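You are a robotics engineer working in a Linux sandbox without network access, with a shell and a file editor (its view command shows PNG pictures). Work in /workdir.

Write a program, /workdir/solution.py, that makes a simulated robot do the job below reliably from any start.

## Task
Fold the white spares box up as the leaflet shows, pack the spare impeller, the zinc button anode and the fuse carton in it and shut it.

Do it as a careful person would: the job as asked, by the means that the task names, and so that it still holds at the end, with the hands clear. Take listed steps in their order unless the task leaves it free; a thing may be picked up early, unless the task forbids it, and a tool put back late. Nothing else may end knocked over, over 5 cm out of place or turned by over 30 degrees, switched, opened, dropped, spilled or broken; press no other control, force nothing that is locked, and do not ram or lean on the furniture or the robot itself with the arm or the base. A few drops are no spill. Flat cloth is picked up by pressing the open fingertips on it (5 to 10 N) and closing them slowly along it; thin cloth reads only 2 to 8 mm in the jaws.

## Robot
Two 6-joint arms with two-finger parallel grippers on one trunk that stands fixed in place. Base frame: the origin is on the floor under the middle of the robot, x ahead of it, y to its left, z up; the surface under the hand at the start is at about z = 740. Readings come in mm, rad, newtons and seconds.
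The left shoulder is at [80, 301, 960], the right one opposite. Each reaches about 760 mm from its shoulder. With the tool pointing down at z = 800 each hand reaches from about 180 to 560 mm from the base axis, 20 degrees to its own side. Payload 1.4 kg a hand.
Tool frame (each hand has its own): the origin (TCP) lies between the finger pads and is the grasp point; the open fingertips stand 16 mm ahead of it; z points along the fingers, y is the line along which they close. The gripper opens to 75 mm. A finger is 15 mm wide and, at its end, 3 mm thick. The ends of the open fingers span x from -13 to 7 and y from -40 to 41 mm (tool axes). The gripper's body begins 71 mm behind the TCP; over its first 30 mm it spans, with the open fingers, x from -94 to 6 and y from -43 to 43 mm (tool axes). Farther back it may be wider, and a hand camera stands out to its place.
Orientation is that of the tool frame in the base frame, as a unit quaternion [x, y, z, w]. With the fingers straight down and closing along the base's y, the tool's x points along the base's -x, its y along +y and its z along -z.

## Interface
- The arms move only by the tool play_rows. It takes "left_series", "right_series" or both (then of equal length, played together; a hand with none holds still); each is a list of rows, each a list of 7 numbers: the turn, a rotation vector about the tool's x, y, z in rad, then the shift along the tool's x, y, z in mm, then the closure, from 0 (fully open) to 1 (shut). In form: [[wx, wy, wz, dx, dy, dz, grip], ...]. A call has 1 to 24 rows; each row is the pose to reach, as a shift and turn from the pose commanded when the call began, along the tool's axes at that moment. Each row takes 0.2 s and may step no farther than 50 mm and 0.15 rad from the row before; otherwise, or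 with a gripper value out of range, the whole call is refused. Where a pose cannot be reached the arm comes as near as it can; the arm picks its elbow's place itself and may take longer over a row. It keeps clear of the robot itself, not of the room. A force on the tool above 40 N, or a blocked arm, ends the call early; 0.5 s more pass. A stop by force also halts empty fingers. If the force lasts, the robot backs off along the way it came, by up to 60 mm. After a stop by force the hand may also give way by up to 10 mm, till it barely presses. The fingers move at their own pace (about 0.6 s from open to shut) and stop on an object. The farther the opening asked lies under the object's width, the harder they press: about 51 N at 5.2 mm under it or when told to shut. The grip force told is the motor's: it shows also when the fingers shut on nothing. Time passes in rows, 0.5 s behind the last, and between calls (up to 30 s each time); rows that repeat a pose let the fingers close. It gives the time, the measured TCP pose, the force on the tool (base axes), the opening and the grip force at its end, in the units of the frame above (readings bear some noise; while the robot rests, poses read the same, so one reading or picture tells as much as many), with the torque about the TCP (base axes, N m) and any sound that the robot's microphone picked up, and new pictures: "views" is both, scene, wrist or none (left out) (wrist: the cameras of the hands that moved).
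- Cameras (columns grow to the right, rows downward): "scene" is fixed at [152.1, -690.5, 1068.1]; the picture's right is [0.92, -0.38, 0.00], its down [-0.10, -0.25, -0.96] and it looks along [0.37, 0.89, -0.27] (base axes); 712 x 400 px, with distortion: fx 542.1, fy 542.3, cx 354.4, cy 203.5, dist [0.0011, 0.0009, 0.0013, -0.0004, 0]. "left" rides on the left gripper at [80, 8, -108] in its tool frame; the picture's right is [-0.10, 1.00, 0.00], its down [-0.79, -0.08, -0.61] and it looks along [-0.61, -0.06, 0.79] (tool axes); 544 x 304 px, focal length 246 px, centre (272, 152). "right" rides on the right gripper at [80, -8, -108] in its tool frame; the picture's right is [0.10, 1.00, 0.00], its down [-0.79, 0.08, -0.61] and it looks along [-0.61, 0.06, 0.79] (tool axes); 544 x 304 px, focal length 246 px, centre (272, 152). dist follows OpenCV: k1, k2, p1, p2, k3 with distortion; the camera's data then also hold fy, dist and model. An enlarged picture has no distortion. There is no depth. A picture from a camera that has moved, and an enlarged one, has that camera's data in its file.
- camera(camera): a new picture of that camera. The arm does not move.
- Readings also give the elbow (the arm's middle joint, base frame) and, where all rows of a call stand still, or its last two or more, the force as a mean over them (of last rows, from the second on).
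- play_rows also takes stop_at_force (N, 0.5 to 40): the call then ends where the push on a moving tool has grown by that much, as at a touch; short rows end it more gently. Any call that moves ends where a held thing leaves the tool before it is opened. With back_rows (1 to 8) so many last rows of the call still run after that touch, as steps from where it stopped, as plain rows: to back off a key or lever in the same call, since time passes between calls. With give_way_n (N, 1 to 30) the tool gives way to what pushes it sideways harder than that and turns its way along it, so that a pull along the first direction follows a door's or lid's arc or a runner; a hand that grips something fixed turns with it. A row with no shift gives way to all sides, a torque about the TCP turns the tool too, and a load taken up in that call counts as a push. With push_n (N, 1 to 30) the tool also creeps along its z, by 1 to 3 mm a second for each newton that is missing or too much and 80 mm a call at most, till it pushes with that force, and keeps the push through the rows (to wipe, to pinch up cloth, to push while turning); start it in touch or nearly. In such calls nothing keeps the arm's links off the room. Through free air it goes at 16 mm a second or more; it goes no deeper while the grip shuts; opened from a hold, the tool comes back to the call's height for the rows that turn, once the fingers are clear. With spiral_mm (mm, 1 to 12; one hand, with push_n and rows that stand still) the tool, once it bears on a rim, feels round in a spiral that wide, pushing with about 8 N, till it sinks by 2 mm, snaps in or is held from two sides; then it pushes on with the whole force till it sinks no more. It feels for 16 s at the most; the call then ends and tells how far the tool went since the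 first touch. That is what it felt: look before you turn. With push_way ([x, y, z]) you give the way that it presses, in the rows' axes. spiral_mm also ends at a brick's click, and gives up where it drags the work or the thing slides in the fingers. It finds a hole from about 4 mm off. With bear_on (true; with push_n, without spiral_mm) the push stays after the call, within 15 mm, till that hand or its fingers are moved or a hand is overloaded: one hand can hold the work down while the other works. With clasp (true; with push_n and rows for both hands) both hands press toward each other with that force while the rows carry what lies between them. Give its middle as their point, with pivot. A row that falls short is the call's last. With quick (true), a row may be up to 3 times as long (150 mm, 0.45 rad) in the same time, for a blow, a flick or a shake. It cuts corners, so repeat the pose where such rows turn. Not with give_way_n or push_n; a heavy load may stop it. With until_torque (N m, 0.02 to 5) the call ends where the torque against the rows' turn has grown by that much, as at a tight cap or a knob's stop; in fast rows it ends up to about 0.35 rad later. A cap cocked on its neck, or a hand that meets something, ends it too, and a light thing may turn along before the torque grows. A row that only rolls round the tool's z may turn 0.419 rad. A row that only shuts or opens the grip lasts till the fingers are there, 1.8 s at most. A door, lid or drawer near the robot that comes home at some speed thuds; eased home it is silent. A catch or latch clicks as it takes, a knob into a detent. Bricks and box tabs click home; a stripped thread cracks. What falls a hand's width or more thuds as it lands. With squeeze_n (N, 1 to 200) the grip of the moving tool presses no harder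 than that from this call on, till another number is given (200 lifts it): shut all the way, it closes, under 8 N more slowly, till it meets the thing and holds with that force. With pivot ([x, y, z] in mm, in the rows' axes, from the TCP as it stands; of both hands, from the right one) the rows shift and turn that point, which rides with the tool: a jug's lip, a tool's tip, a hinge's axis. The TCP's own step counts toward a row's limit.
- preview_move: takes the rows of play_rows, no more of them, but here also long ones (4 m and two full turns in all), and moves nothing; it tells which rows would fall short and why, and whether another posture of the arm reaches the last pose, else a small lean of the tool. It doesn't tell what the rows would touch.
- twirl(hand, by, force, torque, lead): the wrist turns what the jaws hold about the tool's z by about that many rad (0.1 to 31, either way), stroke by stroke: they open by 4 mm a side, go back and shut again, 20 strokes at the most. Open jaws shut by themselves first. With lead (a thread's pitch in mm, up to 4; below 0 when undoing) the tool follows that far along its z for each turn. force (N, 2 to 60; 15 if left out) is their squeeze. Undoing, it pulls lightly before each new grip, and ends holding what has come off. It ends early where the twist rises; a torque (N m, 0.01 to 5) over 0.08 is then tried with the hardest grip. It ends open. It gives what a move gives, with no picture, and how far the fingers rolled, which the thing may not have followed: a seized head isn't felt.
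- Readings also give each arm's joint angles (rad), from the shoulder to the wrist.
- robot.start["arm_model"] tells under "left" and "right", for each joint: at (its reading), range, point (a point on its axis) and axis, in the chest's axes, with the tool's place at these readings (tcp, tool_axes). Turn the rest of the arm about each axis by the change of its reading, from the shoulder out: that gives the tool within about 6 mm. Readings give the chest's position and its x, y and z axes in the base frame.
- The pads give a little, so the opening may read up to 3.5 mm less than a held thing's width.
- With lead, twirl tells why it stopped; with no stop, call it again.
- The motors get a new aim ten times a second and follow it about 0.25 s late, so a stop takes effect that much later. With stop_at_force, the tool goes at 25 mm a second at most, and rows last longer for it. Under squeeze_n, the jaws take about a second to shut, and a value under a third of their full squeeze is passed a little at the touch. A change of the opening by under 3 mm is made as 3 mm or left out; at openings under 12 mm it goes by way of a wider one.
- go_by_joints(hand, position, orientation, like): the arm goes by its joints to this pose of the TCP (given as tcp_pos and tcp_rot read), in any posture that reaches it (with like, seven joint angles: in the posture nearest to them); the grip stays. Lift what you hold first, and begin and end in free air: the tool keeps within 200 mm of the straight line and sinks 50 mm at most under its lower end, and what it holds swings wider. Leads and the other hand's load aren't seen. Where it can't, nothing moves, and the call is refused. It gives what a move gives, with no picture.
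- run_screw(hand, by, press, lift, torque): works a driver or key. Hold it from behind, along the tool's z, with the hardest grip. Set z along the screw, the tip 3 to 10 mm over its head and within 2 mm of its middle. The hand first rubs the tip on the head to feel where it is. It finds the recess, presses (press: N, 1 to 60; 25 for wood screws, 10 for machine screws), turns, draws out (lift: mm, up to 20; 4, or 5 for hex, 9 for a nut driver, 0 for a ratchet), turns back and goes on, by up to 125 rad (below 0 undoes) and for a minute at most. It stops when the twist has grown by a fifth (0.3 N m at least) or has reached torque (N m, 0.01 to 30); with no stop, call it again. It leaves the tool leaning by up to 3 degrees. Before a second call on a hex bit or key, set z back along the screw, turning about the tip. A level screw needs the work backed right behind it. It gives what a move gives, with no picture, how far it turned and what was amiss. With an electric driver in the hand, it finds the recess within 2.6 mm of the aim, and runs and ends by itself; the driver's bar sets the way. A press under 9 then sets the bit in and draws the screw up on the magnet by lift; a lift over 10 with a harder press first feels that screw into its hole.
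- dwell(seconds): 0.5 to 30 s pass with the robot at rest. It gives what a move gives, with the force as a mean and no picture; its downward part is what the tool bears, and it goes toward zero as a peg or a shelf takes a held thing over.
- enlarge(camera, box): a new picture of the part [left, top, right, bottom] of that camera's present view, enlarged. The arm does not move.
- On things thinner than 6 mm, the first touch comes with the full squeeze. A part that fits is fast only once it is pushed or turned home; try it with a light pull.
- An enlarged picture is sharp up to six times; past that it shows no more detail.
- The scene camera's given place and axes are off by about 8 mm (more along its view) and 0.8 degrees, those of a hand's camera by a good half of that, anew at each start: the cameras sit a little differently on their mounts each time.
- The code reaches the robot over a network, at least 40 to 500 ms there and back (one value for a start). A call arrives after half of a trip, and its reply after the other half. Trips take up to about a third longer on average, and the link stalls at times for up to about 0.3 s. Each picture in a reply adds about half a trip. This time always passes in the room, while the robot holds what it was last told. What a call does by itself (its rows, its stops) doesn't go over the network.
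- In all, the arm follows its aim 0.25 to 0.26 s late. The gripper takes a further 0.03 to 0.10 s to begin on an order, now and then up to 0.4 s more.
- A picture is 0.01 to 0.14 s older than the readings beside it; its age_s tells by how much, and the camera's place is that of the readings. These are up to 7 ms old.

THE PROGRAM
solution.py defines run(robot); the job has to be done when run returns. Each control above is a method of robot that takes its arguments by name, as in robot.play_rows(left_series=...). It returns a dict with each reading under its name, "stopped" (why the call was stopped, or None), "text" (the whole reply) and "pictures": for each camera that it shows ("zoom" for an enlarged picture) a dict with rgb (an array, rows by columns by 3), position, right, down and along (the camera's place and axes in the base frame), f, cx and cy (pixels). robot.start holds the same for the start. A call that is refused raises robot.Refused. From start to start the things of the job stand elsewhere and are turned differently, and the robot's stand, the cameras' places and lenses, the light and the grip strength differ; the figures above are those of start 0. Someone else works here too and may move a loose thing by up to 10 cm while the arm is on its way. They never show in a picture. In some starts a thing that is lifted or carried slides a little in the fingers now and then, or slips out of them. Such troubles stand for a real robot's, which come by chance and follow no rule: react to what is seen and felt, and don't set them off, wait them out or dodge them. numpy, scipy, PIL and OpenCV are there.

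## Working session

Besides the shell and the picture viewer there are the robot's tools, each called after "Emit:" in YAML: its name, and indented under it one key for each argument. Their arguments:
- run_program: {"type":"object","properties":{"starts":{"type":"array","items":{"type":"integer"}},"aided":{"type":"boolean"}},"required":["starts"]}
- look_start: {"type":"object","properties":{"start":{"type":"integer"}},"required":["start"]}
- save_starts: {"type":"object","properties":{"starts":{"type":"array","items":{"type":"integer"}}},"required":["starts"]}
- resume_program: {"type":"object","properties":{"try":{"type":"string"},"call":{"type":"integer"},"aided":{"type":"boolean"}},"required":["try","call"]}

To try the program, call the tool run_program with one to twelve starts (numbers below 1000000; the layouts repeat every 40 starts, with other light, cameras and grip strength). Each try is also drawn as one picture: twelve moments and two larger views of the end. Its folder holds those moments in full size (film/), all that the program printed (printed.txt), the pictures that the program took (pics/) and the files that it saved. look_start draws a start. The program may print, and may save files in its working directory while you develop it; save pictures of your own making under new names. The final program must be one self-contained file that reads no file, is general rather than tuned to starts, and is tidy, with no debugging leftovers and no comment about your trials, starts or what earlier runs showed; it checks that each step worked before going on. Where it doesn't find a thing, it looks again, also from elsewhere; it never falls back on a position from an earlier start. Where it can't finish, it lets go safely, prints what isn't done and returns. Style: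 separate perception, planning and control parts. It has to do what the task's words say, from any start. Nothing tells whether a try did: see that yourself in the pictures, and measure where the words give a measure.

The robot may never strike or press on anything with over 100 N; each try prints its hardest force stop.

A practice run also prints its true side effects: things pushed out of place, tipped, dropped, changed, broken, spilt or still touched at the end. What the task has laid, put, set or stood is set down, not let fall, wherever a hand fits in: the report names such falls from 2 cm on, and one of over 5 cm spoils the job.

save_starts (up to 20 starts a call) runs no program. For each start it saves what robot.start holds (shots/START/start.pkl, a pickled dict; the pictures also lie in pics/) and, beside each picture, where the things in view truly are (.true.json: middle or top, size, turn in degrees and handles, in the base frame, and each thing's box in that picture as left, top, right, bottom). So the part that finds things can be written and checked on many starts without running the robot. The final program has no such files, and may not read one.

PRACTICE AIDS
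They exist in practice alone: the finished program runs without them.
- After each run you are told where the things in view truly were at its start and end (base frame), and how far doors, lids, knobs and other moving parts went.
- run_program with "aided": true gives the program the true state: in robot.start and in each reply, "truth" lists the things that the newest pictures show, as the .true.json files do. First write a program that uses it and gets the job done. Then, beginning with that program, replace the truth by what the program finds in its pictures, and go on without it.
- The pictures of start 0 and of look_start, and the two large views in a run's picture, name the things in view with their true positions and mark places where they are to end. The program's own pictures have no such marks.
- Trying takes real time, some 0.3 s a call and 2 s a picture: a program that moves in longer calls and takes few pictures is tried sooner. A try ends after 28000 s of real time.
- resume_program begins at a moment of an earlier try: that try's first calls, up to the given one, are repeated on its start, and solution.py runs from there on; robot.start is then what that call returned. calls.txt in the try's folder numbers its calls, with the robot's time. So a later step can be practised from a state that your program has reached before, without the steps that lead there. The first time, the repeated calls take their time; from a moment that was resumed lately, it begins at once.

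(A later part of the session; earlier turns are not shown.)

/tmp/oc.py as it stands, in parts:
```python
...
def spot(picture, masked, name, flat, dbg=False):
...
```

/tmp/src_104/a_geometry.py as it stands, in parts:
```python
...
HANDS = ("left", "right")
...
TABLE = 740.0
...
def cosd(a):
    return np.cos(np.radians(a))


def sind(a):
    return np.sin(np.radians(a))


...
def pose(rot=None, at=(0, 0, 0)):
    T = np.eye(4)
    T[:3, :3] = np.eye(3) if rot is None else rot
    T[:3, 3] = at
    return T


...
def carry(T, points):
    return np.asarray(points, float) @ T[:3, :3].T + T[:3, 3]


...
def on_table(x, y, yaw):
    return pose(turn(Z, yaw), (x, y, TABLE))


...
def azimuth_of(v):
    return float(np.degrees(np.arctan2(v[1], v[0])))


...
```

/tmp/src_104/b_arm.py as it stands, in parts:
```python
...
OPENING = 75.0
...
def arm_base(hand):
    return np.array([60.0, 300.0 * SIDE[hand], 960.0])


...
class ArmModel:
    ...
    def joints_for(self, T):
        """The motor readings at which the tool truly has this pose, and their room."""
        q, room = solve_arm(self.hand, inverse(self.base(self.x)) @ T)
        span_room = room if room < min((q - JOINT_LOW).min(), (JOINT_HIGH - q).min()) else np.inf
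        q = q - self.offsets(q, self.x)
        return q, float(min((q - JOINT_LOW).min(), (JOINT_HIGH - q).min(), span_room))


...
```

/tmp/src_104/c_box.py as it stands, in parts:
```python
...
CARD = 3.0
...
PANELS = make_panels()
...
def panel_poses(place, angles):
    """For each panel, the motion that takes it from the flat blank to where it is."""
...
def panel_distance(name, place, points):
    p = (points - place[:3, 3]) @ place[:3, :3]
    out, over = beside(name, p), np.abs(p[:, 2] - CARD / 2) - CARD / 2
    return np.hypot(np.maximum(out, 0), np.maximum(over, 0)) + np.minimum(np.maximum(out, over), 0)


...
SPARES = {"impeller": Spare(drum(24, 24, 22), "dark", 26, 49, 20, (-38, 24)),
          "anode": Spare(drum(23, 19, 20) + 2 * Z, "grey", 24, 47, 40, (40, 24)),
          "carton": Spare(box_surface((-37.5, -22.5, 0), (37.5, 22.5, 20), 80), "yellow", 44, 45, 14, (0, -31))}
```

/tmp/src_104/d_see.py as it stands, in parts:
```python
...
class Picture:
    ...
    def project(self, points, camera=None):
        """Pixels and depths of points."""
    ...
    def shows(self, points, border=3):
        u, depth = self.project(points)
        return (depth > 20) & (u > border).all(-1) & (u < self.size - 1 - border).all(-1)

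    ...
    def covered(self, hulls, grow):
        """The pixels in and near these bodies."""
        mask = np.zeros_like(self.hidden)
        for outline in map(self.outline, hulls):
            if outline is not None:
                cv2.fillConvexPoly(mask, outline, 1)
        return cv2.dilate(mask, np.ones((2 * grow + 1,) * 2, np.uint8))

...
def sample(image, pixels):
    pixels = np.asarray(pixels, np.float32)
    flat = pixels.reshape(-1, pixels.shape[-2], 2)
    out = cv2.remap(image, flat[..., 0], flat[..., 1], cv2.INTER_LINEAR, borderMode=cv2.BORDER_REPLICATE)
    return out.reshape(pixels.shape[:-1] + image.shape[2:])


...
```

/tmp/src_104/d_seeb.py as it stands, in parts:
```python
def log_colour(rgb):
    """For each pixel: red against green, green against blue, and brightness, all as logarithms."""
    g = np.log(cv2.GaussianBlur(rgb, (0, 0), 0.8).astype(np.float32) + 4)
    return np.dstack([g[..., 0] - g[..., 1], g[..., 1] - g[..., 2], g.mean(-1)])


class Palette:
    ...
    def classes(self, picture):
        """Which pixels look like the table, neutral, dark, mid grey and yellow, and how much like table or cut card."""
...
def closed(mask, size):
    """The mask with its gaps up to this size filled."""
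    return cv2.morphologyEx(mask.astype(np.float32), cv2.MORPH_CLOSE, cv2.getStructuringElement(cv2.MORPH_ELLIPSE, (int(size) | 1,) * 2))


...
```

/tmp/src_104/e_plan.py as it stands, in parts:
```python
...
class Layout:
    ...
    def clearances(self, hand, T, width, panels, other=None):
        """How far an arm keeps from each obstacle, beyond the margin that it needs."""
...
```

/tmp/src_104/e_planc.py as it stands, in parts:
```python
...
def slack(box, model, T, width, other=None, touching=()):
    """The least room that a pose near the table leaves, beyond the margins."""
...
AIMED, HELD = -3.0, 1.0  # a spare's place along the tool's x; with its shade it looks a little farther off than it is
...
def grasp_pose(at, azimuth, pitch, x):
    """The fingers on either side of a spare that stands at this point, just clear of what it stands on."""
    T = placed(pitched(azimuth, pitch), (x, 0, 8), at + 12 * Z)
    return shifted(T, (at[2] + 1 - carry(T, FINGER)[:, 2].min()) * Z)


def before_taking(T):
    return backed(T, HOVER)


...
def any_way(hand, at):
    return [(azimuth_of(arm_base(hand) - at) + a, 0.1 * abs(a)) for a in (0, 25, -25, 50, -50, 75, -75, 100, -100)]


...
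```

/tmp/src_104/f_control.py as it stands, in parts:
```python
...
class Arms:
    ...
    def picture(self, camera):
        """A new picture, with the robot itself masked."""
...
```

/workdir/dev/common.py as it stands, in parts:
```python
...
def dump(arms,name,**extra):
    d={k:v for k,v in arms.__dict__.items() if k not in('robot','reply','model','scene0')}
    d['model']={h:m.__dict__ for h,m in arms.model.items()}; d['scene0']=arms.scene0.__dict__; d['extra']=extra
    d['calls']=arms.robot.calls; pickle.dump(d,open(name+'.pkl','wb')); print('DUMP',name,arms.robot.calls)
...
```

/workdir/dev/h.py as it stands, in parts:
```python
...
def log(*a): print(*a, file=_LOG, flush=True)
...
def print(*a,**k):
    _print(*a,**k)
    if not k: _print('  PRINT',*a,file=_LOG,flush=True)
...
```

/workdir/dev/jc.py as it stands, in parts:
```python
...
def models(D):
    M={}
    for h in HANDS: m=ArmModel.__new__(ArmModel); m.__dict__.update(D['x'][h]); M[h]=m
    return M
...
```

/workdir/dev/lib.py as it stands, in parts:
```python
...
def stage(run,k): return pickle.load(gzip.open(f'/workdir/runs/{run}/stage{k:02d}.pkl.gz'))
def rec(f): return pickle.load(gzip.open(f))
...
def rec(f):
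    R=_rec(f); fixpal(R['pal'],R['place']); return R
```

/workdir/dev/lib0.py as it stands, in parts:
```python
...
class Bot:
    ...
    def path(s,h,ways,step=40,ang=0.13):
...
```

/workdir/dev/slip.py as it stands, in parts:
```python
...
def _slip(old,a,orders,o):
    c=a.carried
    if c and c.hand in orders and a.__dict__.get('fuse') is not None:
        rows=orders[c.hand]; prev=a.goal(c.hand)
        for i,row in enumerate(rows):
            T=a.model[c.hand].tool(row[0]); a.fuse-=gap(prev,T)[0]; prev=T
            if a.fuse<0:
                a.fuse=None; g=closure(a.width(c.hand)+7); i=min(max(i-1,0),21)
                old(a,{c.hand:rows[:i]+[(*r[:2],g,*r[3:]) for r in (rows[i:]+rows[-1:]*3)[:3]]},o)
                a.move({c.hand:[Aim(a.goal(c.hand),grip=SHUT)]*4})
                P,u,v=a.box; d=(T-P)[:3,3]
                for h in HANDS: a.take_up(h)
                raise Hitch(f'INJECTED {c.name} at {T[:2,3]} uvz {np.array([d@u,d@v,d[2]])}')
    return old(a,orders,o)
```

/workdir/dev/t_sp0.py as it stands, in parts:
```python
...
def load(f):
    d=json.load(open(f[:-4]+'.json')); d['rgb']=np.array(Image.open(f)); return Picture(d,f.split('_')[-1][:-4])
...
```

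View /workdir/runs/106_start463/film.png

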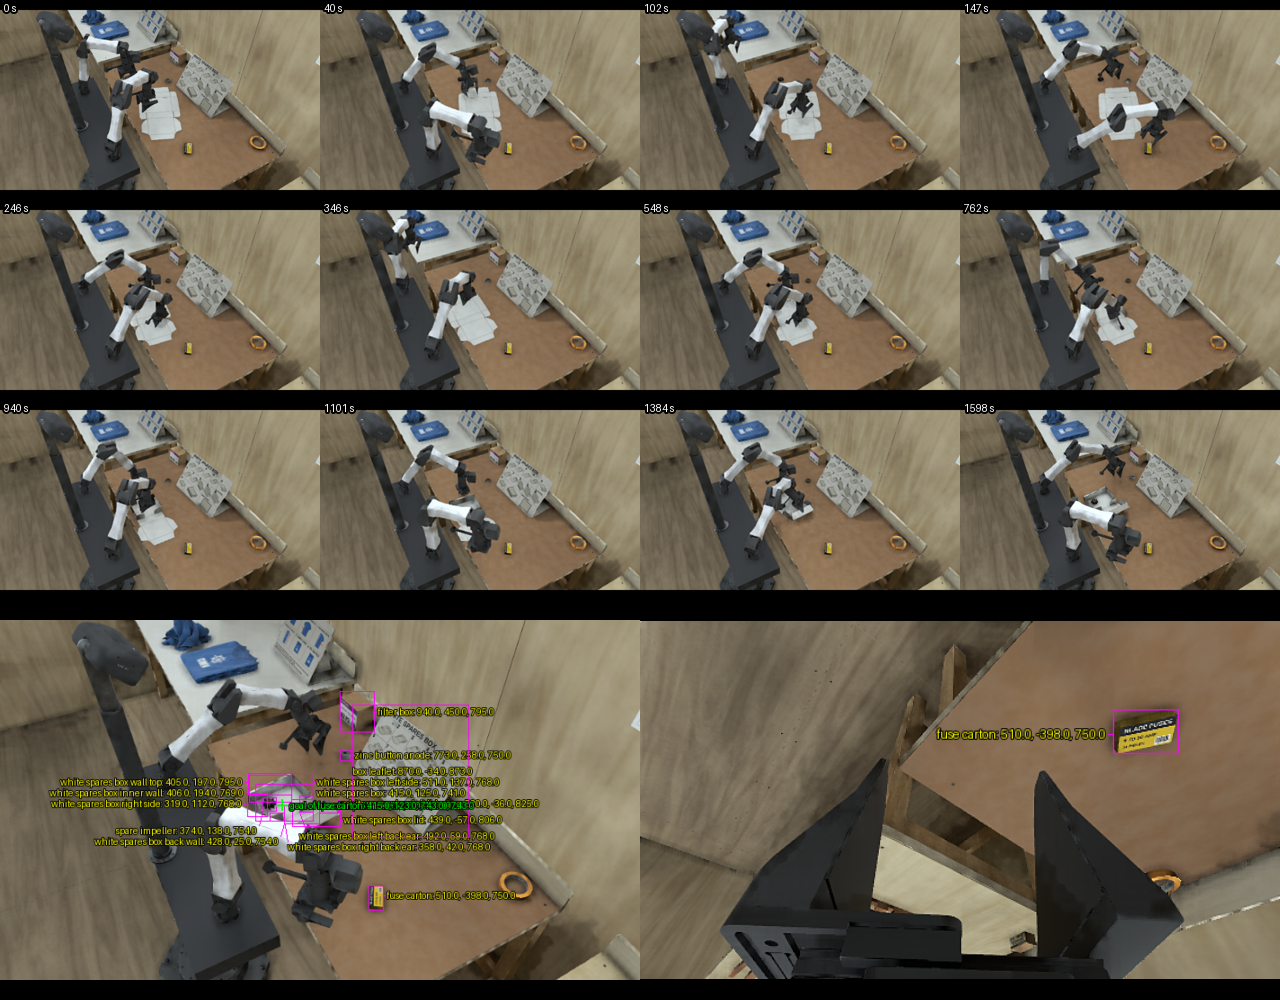

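```bash
cd /workdir && sed -n 60,128p src/e_planc.py && grep -n "def pitched" -A6 src/*.py && grep -n "def joints_for" -A16 src/b_arm.py && grep -n "def stretched" -A4 src/*.py && cat > /tmp/r.py <<'EOF'
import sys; sys.path.insert(0,'/workdir/dev')
from lib import *
j,c,t=stage('106_start463',16); m=j.models['left']; b=arm_base('left'); print(b)
j.spares.pop('anode')
for pitch in (30,41,50,55,60,65,70,75):
    best=None
    for r in range(600,800,3):
        at=np.array([b[0]+r*cosd(-3.5),b[1]+r*sind(-3.5),TABLE]); T=grasp_pose(at,azimuth_of(b-at),pitch,AIMED)
        s=min(slack(j,m,A,OPENING,touching=['floor']) for A in (T,before_taking(T)))
        if m.joints_for(T)[1]>0.005: best=(r,round(s,1),round(m.joints_for(T)[1],3),carry(T,[0,0,16])[2]-TABLE,j.clearances('left',T,OPENING,{}))
        if s>0: ok=r
    print(pitch,ok,best)
print(np.hypot(770-b[0],254-b[1]))
EOF
python3 /tmp/r.py
```

```text
                break
            worst = min(worst, pose_room(box, self.models[hand], place @ T, width))
        return worst

    def choose(self, near):
        """Settle on the best place; of equally good ones, on the nearest to this one."""
        side, square = np.sign(near[0, 0]), 90 - 90 * np.sign(near[0, 0])
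        grid = [on_table(x, -side * y, square + yaw) for x in range(330, 471, 14) for y in range(-80, 181, 20) for yaw in range(-24, 25, 6)]
        self.place, self.score = near, -np.inf

        def consider(places):
            for place in places:
                score = self.rate(place, self.score + 0.3)
                if score > self.score + 0.3:
                    self.place, self.score = place, score

        consider(sorted(grid, key=lambda place: np.dot(gap(place, near), (1, 3))))
        for step in (8, 4, 4, 2):
            consider([on_table(*(np.r_[self.place[:2, 3], yaw_of(self.place)] + step * np.array(move) * (1, 1, 0.4)))
                      for move in itertools.product((0, -1, 1), repeat=3)])
        return self.place

    def will_do(self, place, earlier_tries):
        return self.rate(place) > min(self.score - 3, 6) - 1.5 * earlier_tries

    def allows(self, script):
        """Whether a script has room enough where the box lies now."""
        return all(pose_room(self.box, self.models[hand], T, width) > min(self.score - 8, 2) for hand, T, width in script.poses())

    def footprint(self, place):
        """The points near the table that the box, if it lies there, and the hands take up."""
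        points = np.vstack([self.body, *(carry(T, np.vstack(hand_points(width))[::5]) for _, T, width in self.poses)])
        return carry(place, points[points[:, 2] < 40])


def plan_sites(box, models):
    """Rehearse the whole job and find a place for each group of steps."""
    rehearsal = copy.copy(box)
    rehearsal.angles, sites = dict(box.angles), collections.defaultdict(lambda: Site(box, models))

    def rehearse(site, script):
        sites[site].add(rehearsal, script)
        rehearsal.angles.update(script.result)

    for step in procedure(box):
        rehearse(step.site, holding(rehearsal, step.holder))
        rehearse(step.site, step.plan(rehearsal, 0))
        if "inner" in step.ranges:
            rehearse(step.site, press_wall_top(rehearsal))
    for plan in (stop_in_front, crease_lid, straddle_lid, leave_stop, tuck_flap, onto_lid):
        rehearse("shut", plan(rehearsal))
    place = box.place
    for site in sites.values():
        place = site.choose(place)
    return dict(sites)


def pitched(azimuth, pitch):
    """A tool pointing down, with its camera toward the azimuth and its top leant that way."""
    return turn(Z, azimuth) @ turn(Y, pitch) @ axes(-Z, X)


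def slack(box, model, T, width, other=None, touching=()):
    """The least room that a pose near the table leaves, beyond the margins."""
    room = np.degrees(model.joints_for(T)[1])
    if room < 2:
        return 4 * (room - 2) - 20
    panels = {name: (P, 0.0) for name, P in panel_poses(box.place, box.angles).items() if name not in touching}
    found = box.clearances(model.hand, T, width, panels, other)
src/e_planc.py:117:def pitched(azimuth, pitch):
src/e_planc.py-118-    """A tool pointing down, with its camera toward the azimuth and its top leant that way."""
src/e_planc.py-119-    return turn(Z, azimuth) @ turn(Y, pitch) @ axes(-Z, X)
src/e_planc.py-120-
src/e_planc.py-121-
src/e_planc.py-122-def slack(box, model, T, width, other=None, touching=()):
src/e_planc.py-123-    """The least room that a pose near the table leaves, beyond the margins."""
110:    def joints_for(self, T):
111-        """The motor readings at which the tool truly has this pose, and their room."""
112-        q, room = solve_arm(self.hand, inverse(self.base(self.x)) @ T)
113-        span_room = room if room < min((q - JOINT_LOW).min(), (JOINT_HIGH - q).min()) else np.inf
114-        q = q - self.offsets(q, self.x)
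115-        return q, float(min((q - JOINT_LOW).min(), (JOINT_HIGH - q).min(), span_room))
116-
117-
118-class Calibration:
119-    """Fits both arms' models, and the places where the flat blank has lain, to sightings of the blank."""
120-
121-    def __init__(self, models):
122-        self.models, self.fingertips = models, {}
123-        self.sightings = {hand: [] for hand in HANDS}
124-        self.guesses, self.shifts = [], []
125-
126-    def new_place(self, guess):
src/b_arm.py:47:def stretched(q):
src/b_arm.py-48-    return q[2] - FOREARM_BEND < 0.17
src/b_arm.py-49-
src/b_arm.py-50-
src/b_arm.py-51-def tip_jacobian(hand, q):
[ 60. 300. 960.]
30 609 (612, np.float64(-25.0), 0.013, np.float64(4.25), {'beam': 49.029494761038904, 'table': -9.0, 'leaflet': 42.88931503256362, 'spares': 144.20327251559337})
41 651 (654, np.float64(-20.3), 0.034, np.float64(5.264383688438329), {'beam': 47.04037924607496, 'table': -9.0, 'leaflet': 27.191124176289463, 'spares': 156.93234123530615})
50 684 (687, np.float64(-23.1), 0.021, np.float64(5.97928888027343), {'beam': 42.222903366221004, 'table': -9.0, 'leaflet': 16.995925039982126, 'spares': 156.3142120925122})
55 699 (702, np.float64(-22.3), 0.025, np.float64(6.3244882878784665), {'beam': 39.89654979532001, 'table': -13.567360822214368, 'leaflet': 12.06715204978579, 'spares': 142.76884207373894})
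60 714 (717, np.float64(-25.9), 0.009, np.float64(6.629165124598899), {'beam': 35.883396584822336, 'table': -26.277222831138374, 'leaflet': 10.475819144220395, 'spares': 129.68808314904828})
65 723 (726, np.float64(-20.8), 0.032, np.float64(6.891000615738221), {'beam': 34.380349315898755, 'table': -38.855594742045014, 'leaflet': 8.542970711516944, 'spares': 127.93271405862149})
70 732 (735, np.float64(-21.1), 0.03, np.float64(7.10800203510837), {'beam': 30.9052102567601, 'table': -51.20674754966376, 'leaflet': 6.903818406809847, 'spares': 126.93450663454135})
75 738 (741, np.float64(-20.6), 0.032, np.float64(7.278517870879), {'beam': 27.46929417289151, 'table': -63.23668152329856, 'leaflet': 6.188489300186973, 'spares': 112.49180957088731})
711.4885803721659
```

```bash
cd /workdir && sed -n 120,130p src/e_planc.py && cat > /tmp/f.py <<'EOF'
import sys; sys.path.insert(0,'/workdir/dev')
from lib import *
for run,k,name in (('106_start474',16,'anode'),('106_start452',15,'impeller')):
    j,c,t=stage(run,k); j.spares.pop(name)
    print(run,name)
    for v in range(44,-50,-15):
        row=''
        for u in range(-70,71,14):
            at=j.spot(u,v,CARD); best=-99
            for hand,pitch in itertools.product(HANDS,(0,10,20,-12)):
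                for az,_ in any_way(hand,at):
                    T=grasp_pose(at,az,pitch,AIMED); best=max(best,slack(j,j.models[hand],T,SPARES[name].width+14,touching=['floor']))
            row+=f'{best:5.0f}'
        print(v,row)
EOF
sed -i 's/^from lib import \*/from lib import *\nimport itertools/' /tmp/f.py; python3 /tmp/f.py; cat > /tmp/v.py <<'EOF'
import sys; sys.path.insert(0,'/workdir/dev')
from lib import *
import re
ims=[]
for run in ('106_start452','106_start474','106_start469'):
    L=open(f'/workdir/runs/{run}/log.txt').read(); i=L.rindex('INJECTED'); cs=re.findall(r'spares (\d+)',L[i:])[:3]; print(run,cs)
    for c in cs: ims.append(rec(f'/workdir/runs/{run}/spare{int(c):04d}.pkl.gz')['pic'].rgb)
cv2.imwrite('tmp.png',np.vstack([np.hstack(ims[i:i+3]) for i in range(0,9,3)])[:,:,::-1])
EOF
python3 /tmp/v.py
```

```text
def slack(box, model, T, width, other=None, touching=()):
    """The least room that a pose near the table leaves, beyond the margins."""
    room = np.degrees(model.joints_for(T)[1])
    if room < 2:
        return 4 * (room - 2) - 20
    panels = {name: (P, 0.0) for name, P in panel_poses(box.place, box.angles).items() if name not in touching}
    found = box.clearances(model.hand, T, width, panels, other)
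    return min(4 * (room - 2), *(c + 8 * (name in panels or name == "spares") for name, c in found.items() if name != "table"))

106_start474 anode
44    -3   -3    1   -1   -3   -3   -3    4    4   -3   -3
29    -3   -3    2   -2   -3   -3   -2    2    4    1   -2
14     0   -1    2    1    2    5    5    6    8    3   -2
-1    -3   -2    3    5    7   14   17   15   15    6   -1
-16    -0   -2    5    7   13   18   24   17   11    5   -1
-31    -1   -2    5   13   14   13   21   15    5   -2   -1
-46    -0   -1    5   14   10   10   10    9    4   -3   -1
106_start452 impeller
44    -1   -3    2    6    7    8    8    9    4   -3   -1
29    -1   -0    7   14   18   20   15   14    5   -3   -1
14     5   11   11   17   26   26   26   17    6    4   -1
-1     8   18   18   20   30   30   29   18   17    9   -1
-16     6   10   12   17   29   25   30   17   13   10    0
-31    -0   -0   10   16   20   15   19   18    5   -2   -2
-46     1   -2    5   11   12    5    8    7    5   -3   -3
106_start452 ['491', '493', '495']
106_start474 ['547', '549', '551']
106_start469 ['110', '112', '114']
```

View /workdir/tmp.png

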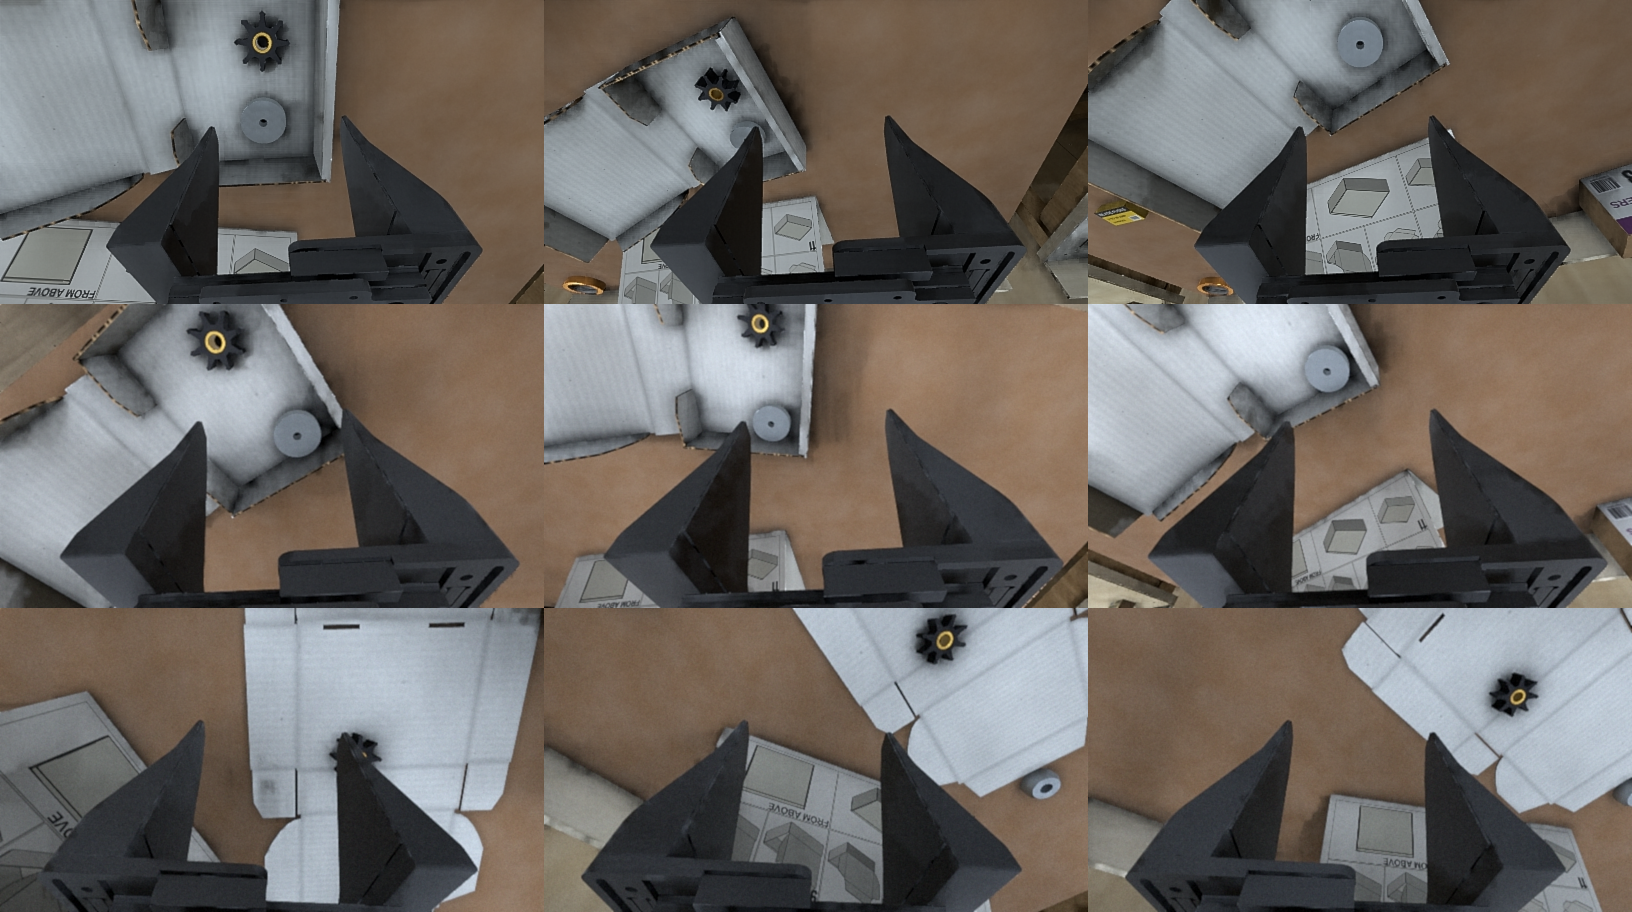

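```bash
cd /workdir && cat > /tmp/mk2.py <<'EOF'
import sys; sys.path.insert(0,'/workdir/dev')
from lib import *
import re
out=[]
for run,name in (('106_start452','anode'),('106_start474','anode'),('106_start469','impeller')):
    L=open(f'/workdir/runs/{run}/log.txt').read(); i=L.rindex('INJECTED'); cs=re.findall(r'spares (\d+)',L[i:])
    last=rec(f'/workdir/runs/{run}/spare{int(cs[-1]):04d}.pkl.gz')
    for c in cs:
        R=rec(f'/workdir/runs/{run}/spare{int(c):04d}.pkl.gz'); p=R['pic']
        true={n:(last['true'][n][0],last['true'][n][1]) for n in list(R['packed'])+[name]}
        if p.shows(np.array([true[name][0]]),30)[0]: out.append(dict(run=run,call=int(c),pic=p,pal=R['pal'][p.camera],place=R['place'],angles=R['angles'],true=true))
print(len(out)); pickle.dump(out+pickle.load(open('/tmp/oncard.pkl','rb')),open('/tmp/oncard2.pkl','wb'))
EOF
python3 /tmp/mk2.py; cat > /tmp/oc.py <<'EOF'
import sys; sys.path.insert(0,'/workdir/dev')
from lib import *
def spot(picture, masked, name, flat):
    corners = np.vstack([carry(P, [(*c, 0) for c in PANELS[n][3]]) for n, P in flat.items()])
    low, high = corners.min(0) - 20, corners.max(0) + 20
    points = np.stack(np.meshgrid(np.arange(low[0], high[0], 1.5), np.arange(low[1], high[1], 1.5), [TABLE + CARD], indexing="ij"), -1)[:, :, 0]
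    inside = np.min([panel_distance(n, P, points.reshape(-1, 3)) for n, P in flat.items()], 0).reshape(points.shape[:2]) < 3
    top=points+20*Z; rays=top-picture.pose[:3,3]
    pixels = picture.project(top)[0]
    seen = picture.shows(top) & (sample(masked, pixels) == 0) & (-rays[...,2]>0.7*np.linalg.norm(rays,axis=-1))
    col=log_colour(picture.rgb); level = sample(col[..., 2], pixels); blue=-sample(col[...,0]+col[...,1],pixels)
    radius = np.hypot(*np.meshgrid(*[np.arange(-24, 25) * 1.5] * 2))
    def mean(image, inner, outer):
        kernel = ((radius >= inner) & (radius <= outer)).astype(np.float32)
        return cv2.filter2D(image.astype(np.float32), -1, kernel / kernel.sum(), borderType=cv2.BORDER_CONSTANT)
    hole,body,around=mean(level,0,2),mean(level,11,17),mean(level*seen,29,36)/np.maximum(mean(seen,29,36),0.01)
    rough=np.sqrt(np.maximum(mean(level**2,11,17)-body**2,0))
    ok=(mean(inside,0,14)>0.99)&(mean(seen,0,20)>0.95)
    cl={k:sample(v.astype(np.float32),pixels) for k,v in picture.classes.items()}
    g=np.hypot(*np.gradient(level))
    F=dict(hole=body-hole,con=around-body,rough=rough,edge=mean(np.minimum(g,0.05),18,24),flat=mean(np.minimum(g,0.05),12,16),blue=mean(blue,11,17)-mean(blue*cl['neutral'],28,36)/np.maximum(mean(cl['neutral'],28,36),.01),dark=mean(closed(cl['dark'],13),0,22),dark2=mean(cl['dark']*seen,29,36),yel=mean(cl['yellow'],0,30),neu=mean(cl['neutral'],0,17))
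    score=eval(EXPR[name],dict(np=np,**F))
    score=np.where(ok,score,-9); i=np.unravel_index(score.argmax(),score.shape)
    return score[i],points[i],{k:round(float(v[i]),3) for k,v in F.items()},points,ok
EXPR={'anode':sys.argv[1],'impeller':'dark-dark2+0.2*con','carton':'2.5*yel'}
D=pickle.load(open('/tmp/oncard2.pkl','rb')); R={n:([],[]) for n in sys.argv[2:]}
for o in D:
    p=o['pic']; p.classes=o['pal'].classes(p); flat={n:P for n,P in panel_poses(o['place'],o['angles']).items() if P[2,2]>0.998 and P[2,3]<TABLE+5}
    for n in R:
        others=[carry(on_table(*v[0][:2],v[1]),SPARES[m].hull) for m,v in o['true'].items() if m!=n]
        s,at,F,pts,ok=spot(p,p.hidden|p.covered(others,3),n,flat)
        e=np.linalg.norm(at[:2]-o['true'][n][0][:2]) if n in o['true'] else 999
        if e<999 and not ok[np.linalg.norm(pts[...,:2]-o['true'][n][0][:2],axis=-1)<3].all(): continue
        R[n][int(e>(12 if n=='anode' else 25))].append((round(float(s),2),round(float(e),1),o['run'],o['call'],F))
for n,(hit,miss) in R.items():
    print(n,'hits',len(hit),'scores',np.percentile([h[0] for h in hit],[0,10,25,50,100]),'err',np.percentile([h[1] for h in hit],[50,90,100]),'present but missed',sum(m[1]<999 for m in miss),'false',np.percentile([h[0] for h in miss],[50,90,97,100]))
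    for h in sorted(hit,key=lambda h:h[0])[:3]+hit[:2]: print('   hit',h)
    for m in sorted(miss,key=lambda m:-m[0])[:4]: print('   false',m)
EOF
python3 /tmp/oc.py "np.minimum(hole,0.4)-2*rough+10*(edge-flat)+2*np.minimum(blue,0.1)-(1-neu)" anode impeller
```

```text
44
anode hits 37 scores [0.48 0.57 0.64 0.71 0.83] err [2.4  4.84 5.8 ] present but missed 0 false [0.1  0.16 0.22 0.28]
   hit (0.48, 4.1, '103_start424', 500, {'hole': 0.742, 'con': -0.019, 'rough': 0.036, 'edge': 0.031, 'flat': 0.017, 'blue': 0.009, 'dark': 0.115, 'dark2': 0.053, 'yel': 0.01, 'neu': 1.0})
   hit (0.49, 2.3, '098_start293', 486, {'hole': 0.585, 'con': -0.052, 'rough': 0.039, 'edge': 0.029, 'flat': 0.016, 'blue': 0.019, 'dark': 0.088, 'dark2': 0.051, 'yel': 0.0, 'neu': 0.995})
   hit (0.49, 2.4, '098_start308', 501, {'hole': 0.708, 'con': 0.026, 'rough': 0.029, 'edge': 0.032, 'flat': 0.018, 'blue': 0.006, 'dark': 0.055, 'dark2': -0.0, 'yel': -0.0, 'neu': 0.991})
   hit (0.66, 3.4, '106_start452', 491, {'hole': 0.466, 'con': -0.083, 'rough': 0.013, 'edge': 0.027, 'flat': 0.009, 'blue': 0.052, 'dark': 0.012, 'dark2': -0.0, 'yel': -0.0, 'neu': 1.0})
   hit (0.72, 3.4, '106_start452', 495, {'hole': 0.532, 'con': -0.136, 'rough': 0.01, 'edge': 0.026, 'flat': 0.006, 'blue': 0.077, 'dark': 0.014, 'dark2': -0.0, 'yel': 0.0, 'neu': 0.998})
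   false (0.28, 999.0, '106_start469', 114, {'hole': 0.387, 'con': -0.002, 'rough': 0.044, 'edge': 0.014, 'flat': 0.016, 'blue': 0.003, 'dark': -0.0, 'dark2': -0.0, 'yel': -0.0, 'neu': 1.0})
   false (0.27, 999.0, '103_start417', 76, {'hole': 0.424, 'con': -0.004, 'rough': 0.054, 'edge': 0.012, 'flat': 0.015, 'blue': 0.003, 'dark': 0.0, 'dark2': 0.0, 'yel': 0.0, 'neu': 1.0})
   false (0.24, 999.0, '103_start409', 76, {'hole': 0.464, 'con': -0.016, 'rough': 0.072, 'edge': 0.017, 'flat': 0.019, 'blue': 0.002, 'dark': 0.003, 'dark2': 0.013, 'yel': 0.0, 'neu': 1.0})
   false (0.24, 999.0, '103_start416', 176, {'hole': 0.418, 'con': 0.007, 'rough': 0.074, 'edge': 0.019, 'flat': 0.022, 'blue': 0.007, 'dark': -0.0, 'dark2': 0.0, 'yel': 0.0, 'neu': 1.0})
impeller hits 46 scores [0.87 1.17 1.23 1.25 1.32] err [ 7.   11.95 12.6 ] present but missed 0 false [0.17 0.76 0.86 1.1 ]
   hit (0.87, 4.7, '103_start429', 535, {'hole': -1.013, 'con': 1.228, 'rough': 0.566, 'edge': 0.049, 'flat': 0.047, 'blue': -0.01, 'dark': 0.999, 'dark2': 0.369, 'yel': 0.013, 'neu': 0.645})
   hit (0.92, 3.8, '103_start429', 558, {'hole': -1.084, 'con': 1.089, 'rough': 0.681, 'edge': 0.049, 'flat': 0.049, 'blue': -0.113, 'dark': 0.995, 'dark2': 0.297, 'yel': 0.027, 'neu': 0.6})
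   hit (1.03, 6.2, '103_start434', 475, {'hole': -0.931, 'con': 0.948, 'rough': 0.67, 'edge': 0.048, 'flat': 0.048, 'blue': -0.082, 'dark': 0.994, 'dark2': 0.149, 'yel': 0.028, 'neu': 0.603})
   hit (1.14, 3.2, '106_start452', 491, {'hole': 0.754, 'con': 1.186, 'rough': 0.217, 'edge': 0.049, 'flat': 0.041, 'blue': 0.051, 'dark': 0.907, 'dark2': 0.0, 'yel': 0.02, 'neu': 0.703})
   hit (1.31, 10.1, '106_start452', 493, {'hole': -0.744, 'con': 1.61, 'rough': 0.742, 'edge': 0.049, 'flat': 0.047, 'blue': -0.134, 'dark': 0.999, 'dark2': 0.009, 'yel': 0.033, 'neu': 0.681})
   false (1.1, 999.0, '098_start293', 304, {'hole': -0.106, 'con': 0.785, 'rough': 0.169, 'edge': 0.041, 'flat': 0.035, 'blue': -0.085, 'dark': 0.994, 'dark2': 0.047, 'yel': 0.0, 'neu': 0.875})
   false (1.03, 999.0, '103_start422', 424, {'hole': 0.121, 'con': 0.981, 'rough': 0.228, 'edge': 0.043, 'flat': 0.043, 'blue': -0.081, 'dark': 0.943, 'dark2': 0.106, 'yel': 0.0, 'neu': 0.558})
   false (1.03, 999.0, '103_start439', 312, {'hole': 0.174, 'con': 0.922, 'rough': 0.262, 'edge': 0.045, 'flat': 0.044, 'blue': 0.005, 'dark': 0.845, 'dark2': 0.003, 'yel': 0.0, 'neu': 0.994})
   false (0.94, 999.0, '103_start424', 424, {'hole': 0.245, 'con': 0.914, 'rough': 0.382, 'edge': 0.044, 'flat': 0.046, 'blue': -0.081, 'dark': 0.852, 'dark2': 0.097, 'yel': 0.0, 'neu': 0.713})
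```

```bash
cd /workdir && sed -n 1,75p src/e_planb.py && grep -n "def on_table" -B1 -A4 src/a_geometry.py && grep -n "def box_surface" -A8 src/a_geometry.py && grep -n "def closure" -A4 src/*.py
```

```text
# ----- The strokes of each step ----------------------------------------------

SHUT, OPEN = 1.0, 0.0
NO_PUSH = np.zeros(3)
SIDEWAYS, ALL_WAYS = (1, 1, 0), (1, 1, 1)
KEEP = 0.6  # the part of its deepest fold that a crease keeps once it has been held
HOLD_TIME = 14.0
BENT_EAR = 18.0  # an ear that is bent more than this keeps its side from folding
ONE_PLY, DOUBLE_WALL, ROLLED_WALL = (1.0, 9.0), (5.5, 12.0), (5.5, 36.0)  # what the jaws read on them


def closure(width):
    return float(np.clip(1 - width / OPENING, 0, 1))


class Aim:
    """What a hand is to do: its true pose, the force its tip exerts, and its closure."""

    def __init__(self, T, push=NO_PUSH, grip=None):
        self.T, self.push, self.grip = T, np.asarray(push, float), grip


def as_aim(aim):
    return aim if isinstance(aim, Aim) else Aim(aim)


# ways: {hand: aims}; step: mm a row; free: a way through free air; reads: what the jaws must read afterwards;
# hold: seconds to wait then; insist: push on along these axes till the hands have got there, and keep that up.
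Stroke = collections.namedtuple("Stroke", "ways step free squeeze reads hold insist", defaults=(30.0, False, None, None, 0.0, None))


class Script:
    """The strokes of one step for a hand, and the angles at which they leave the creases if all goes well, or if not."""

    def __init__(self, hand, result=(), mishap=()):
        self.hand, self.result, self.mishap, self.strokes = hand, dict(result), dict(mishap), []

    def reach(self, T, grip, by=25.0):
        self.strokes.append(Stroke({self.hand: [Aim(backed(T, by), grip=grip)]}, free=True))
        if by:
            self.move([T], 15)

    def move(self, aims, step=30.0, helper=None, **options):
        ways = {hand: list(map(as_aim, way)) for hand, way in ((self.hand, aims), (opposite(self.hand), helper)) if way}
        self.strokes.append(Stroke(ways, step, **options))

    def pinch(self, T, squeeze, before=()):
        self.move([*before, Aim(T, grip=closure(13)), T, Aim(T, grip=SHUT), T, T, T], 12, squeeze=squeeze, reads=ONE_PLY)

    def poses(self):
        """Every (hand, pose, opening) that the script names."""
        grips = dict.fromkeys(HANDS, SHUT)
        for stroke in self.strokes:
            for hand, aims in stroke.ways.items():
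                for aim in aims:
                    grips[hand] = grips[hand] if aim.grip is None else aim.grip
                    yield hand, aim.T, OPENING * (1 - grips[hand])


def hold_floor(box, hand, v, lean, force):
    """Shut fingertips press the card down, so far from the middle toward the hand's own end."""
    own = 1 if hand == box.front_hand else -1
    T = placed(box.tilt(own * box.v, 0, lean * own), (6, 0, 16), box.spot(0, own * v, CARD))
    script = Script(hand)
    script.reach(shifted(T, 8 * Z), SHUT)
    script.move([T, Aim(T, -force * Z)], 5)
    return script


def raise_side(box, sign, force=4.0):
    """Lift the flat front ear by the friction of a pad on its edge, take hold of it and swing the side up."""
    side, ear = "side" + ends(sign), "front ear" + ends(sign)
    out, v, width, top = sign * box.place[:3, 0], box.v, 40.0, 140.0
94-
95:def on_table(x, y, yaw):
96-    return pose(turn(Z, yaw), (x, y, TABLE))
97-
98-
99-def yaw_of(T):
125:def box_surface(low, high, step):
126-    ticks = [np.linspace(a, b, max(2, int(np.ceil((b - a) / step)) + 1)) for a, b in zip(low, high)]
127-    points = np.stack(np.meshgrid(*ticks, indexing="ij"), -1).reshape(-1, 3)
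128-    return points[((points == low) | (points == high)).any(1)]
129-
130-
131-def box_distance(points, low, high):
132-    d = np.maximum(low - points, points - high)
133-    return np.linalg.norm(np.maximum(d, 0), axis=-1) + np.minimum(d.max(-1), 0)
src/e_planb.py:14:def closure(width):
src/e_planb.py-15-    return float(np.clip(1 - width / OPENING, 0, 1))
src/e_planb.py-16-
src/e_planb.py-17-
src/e_planb.py-18-class Aim:
```

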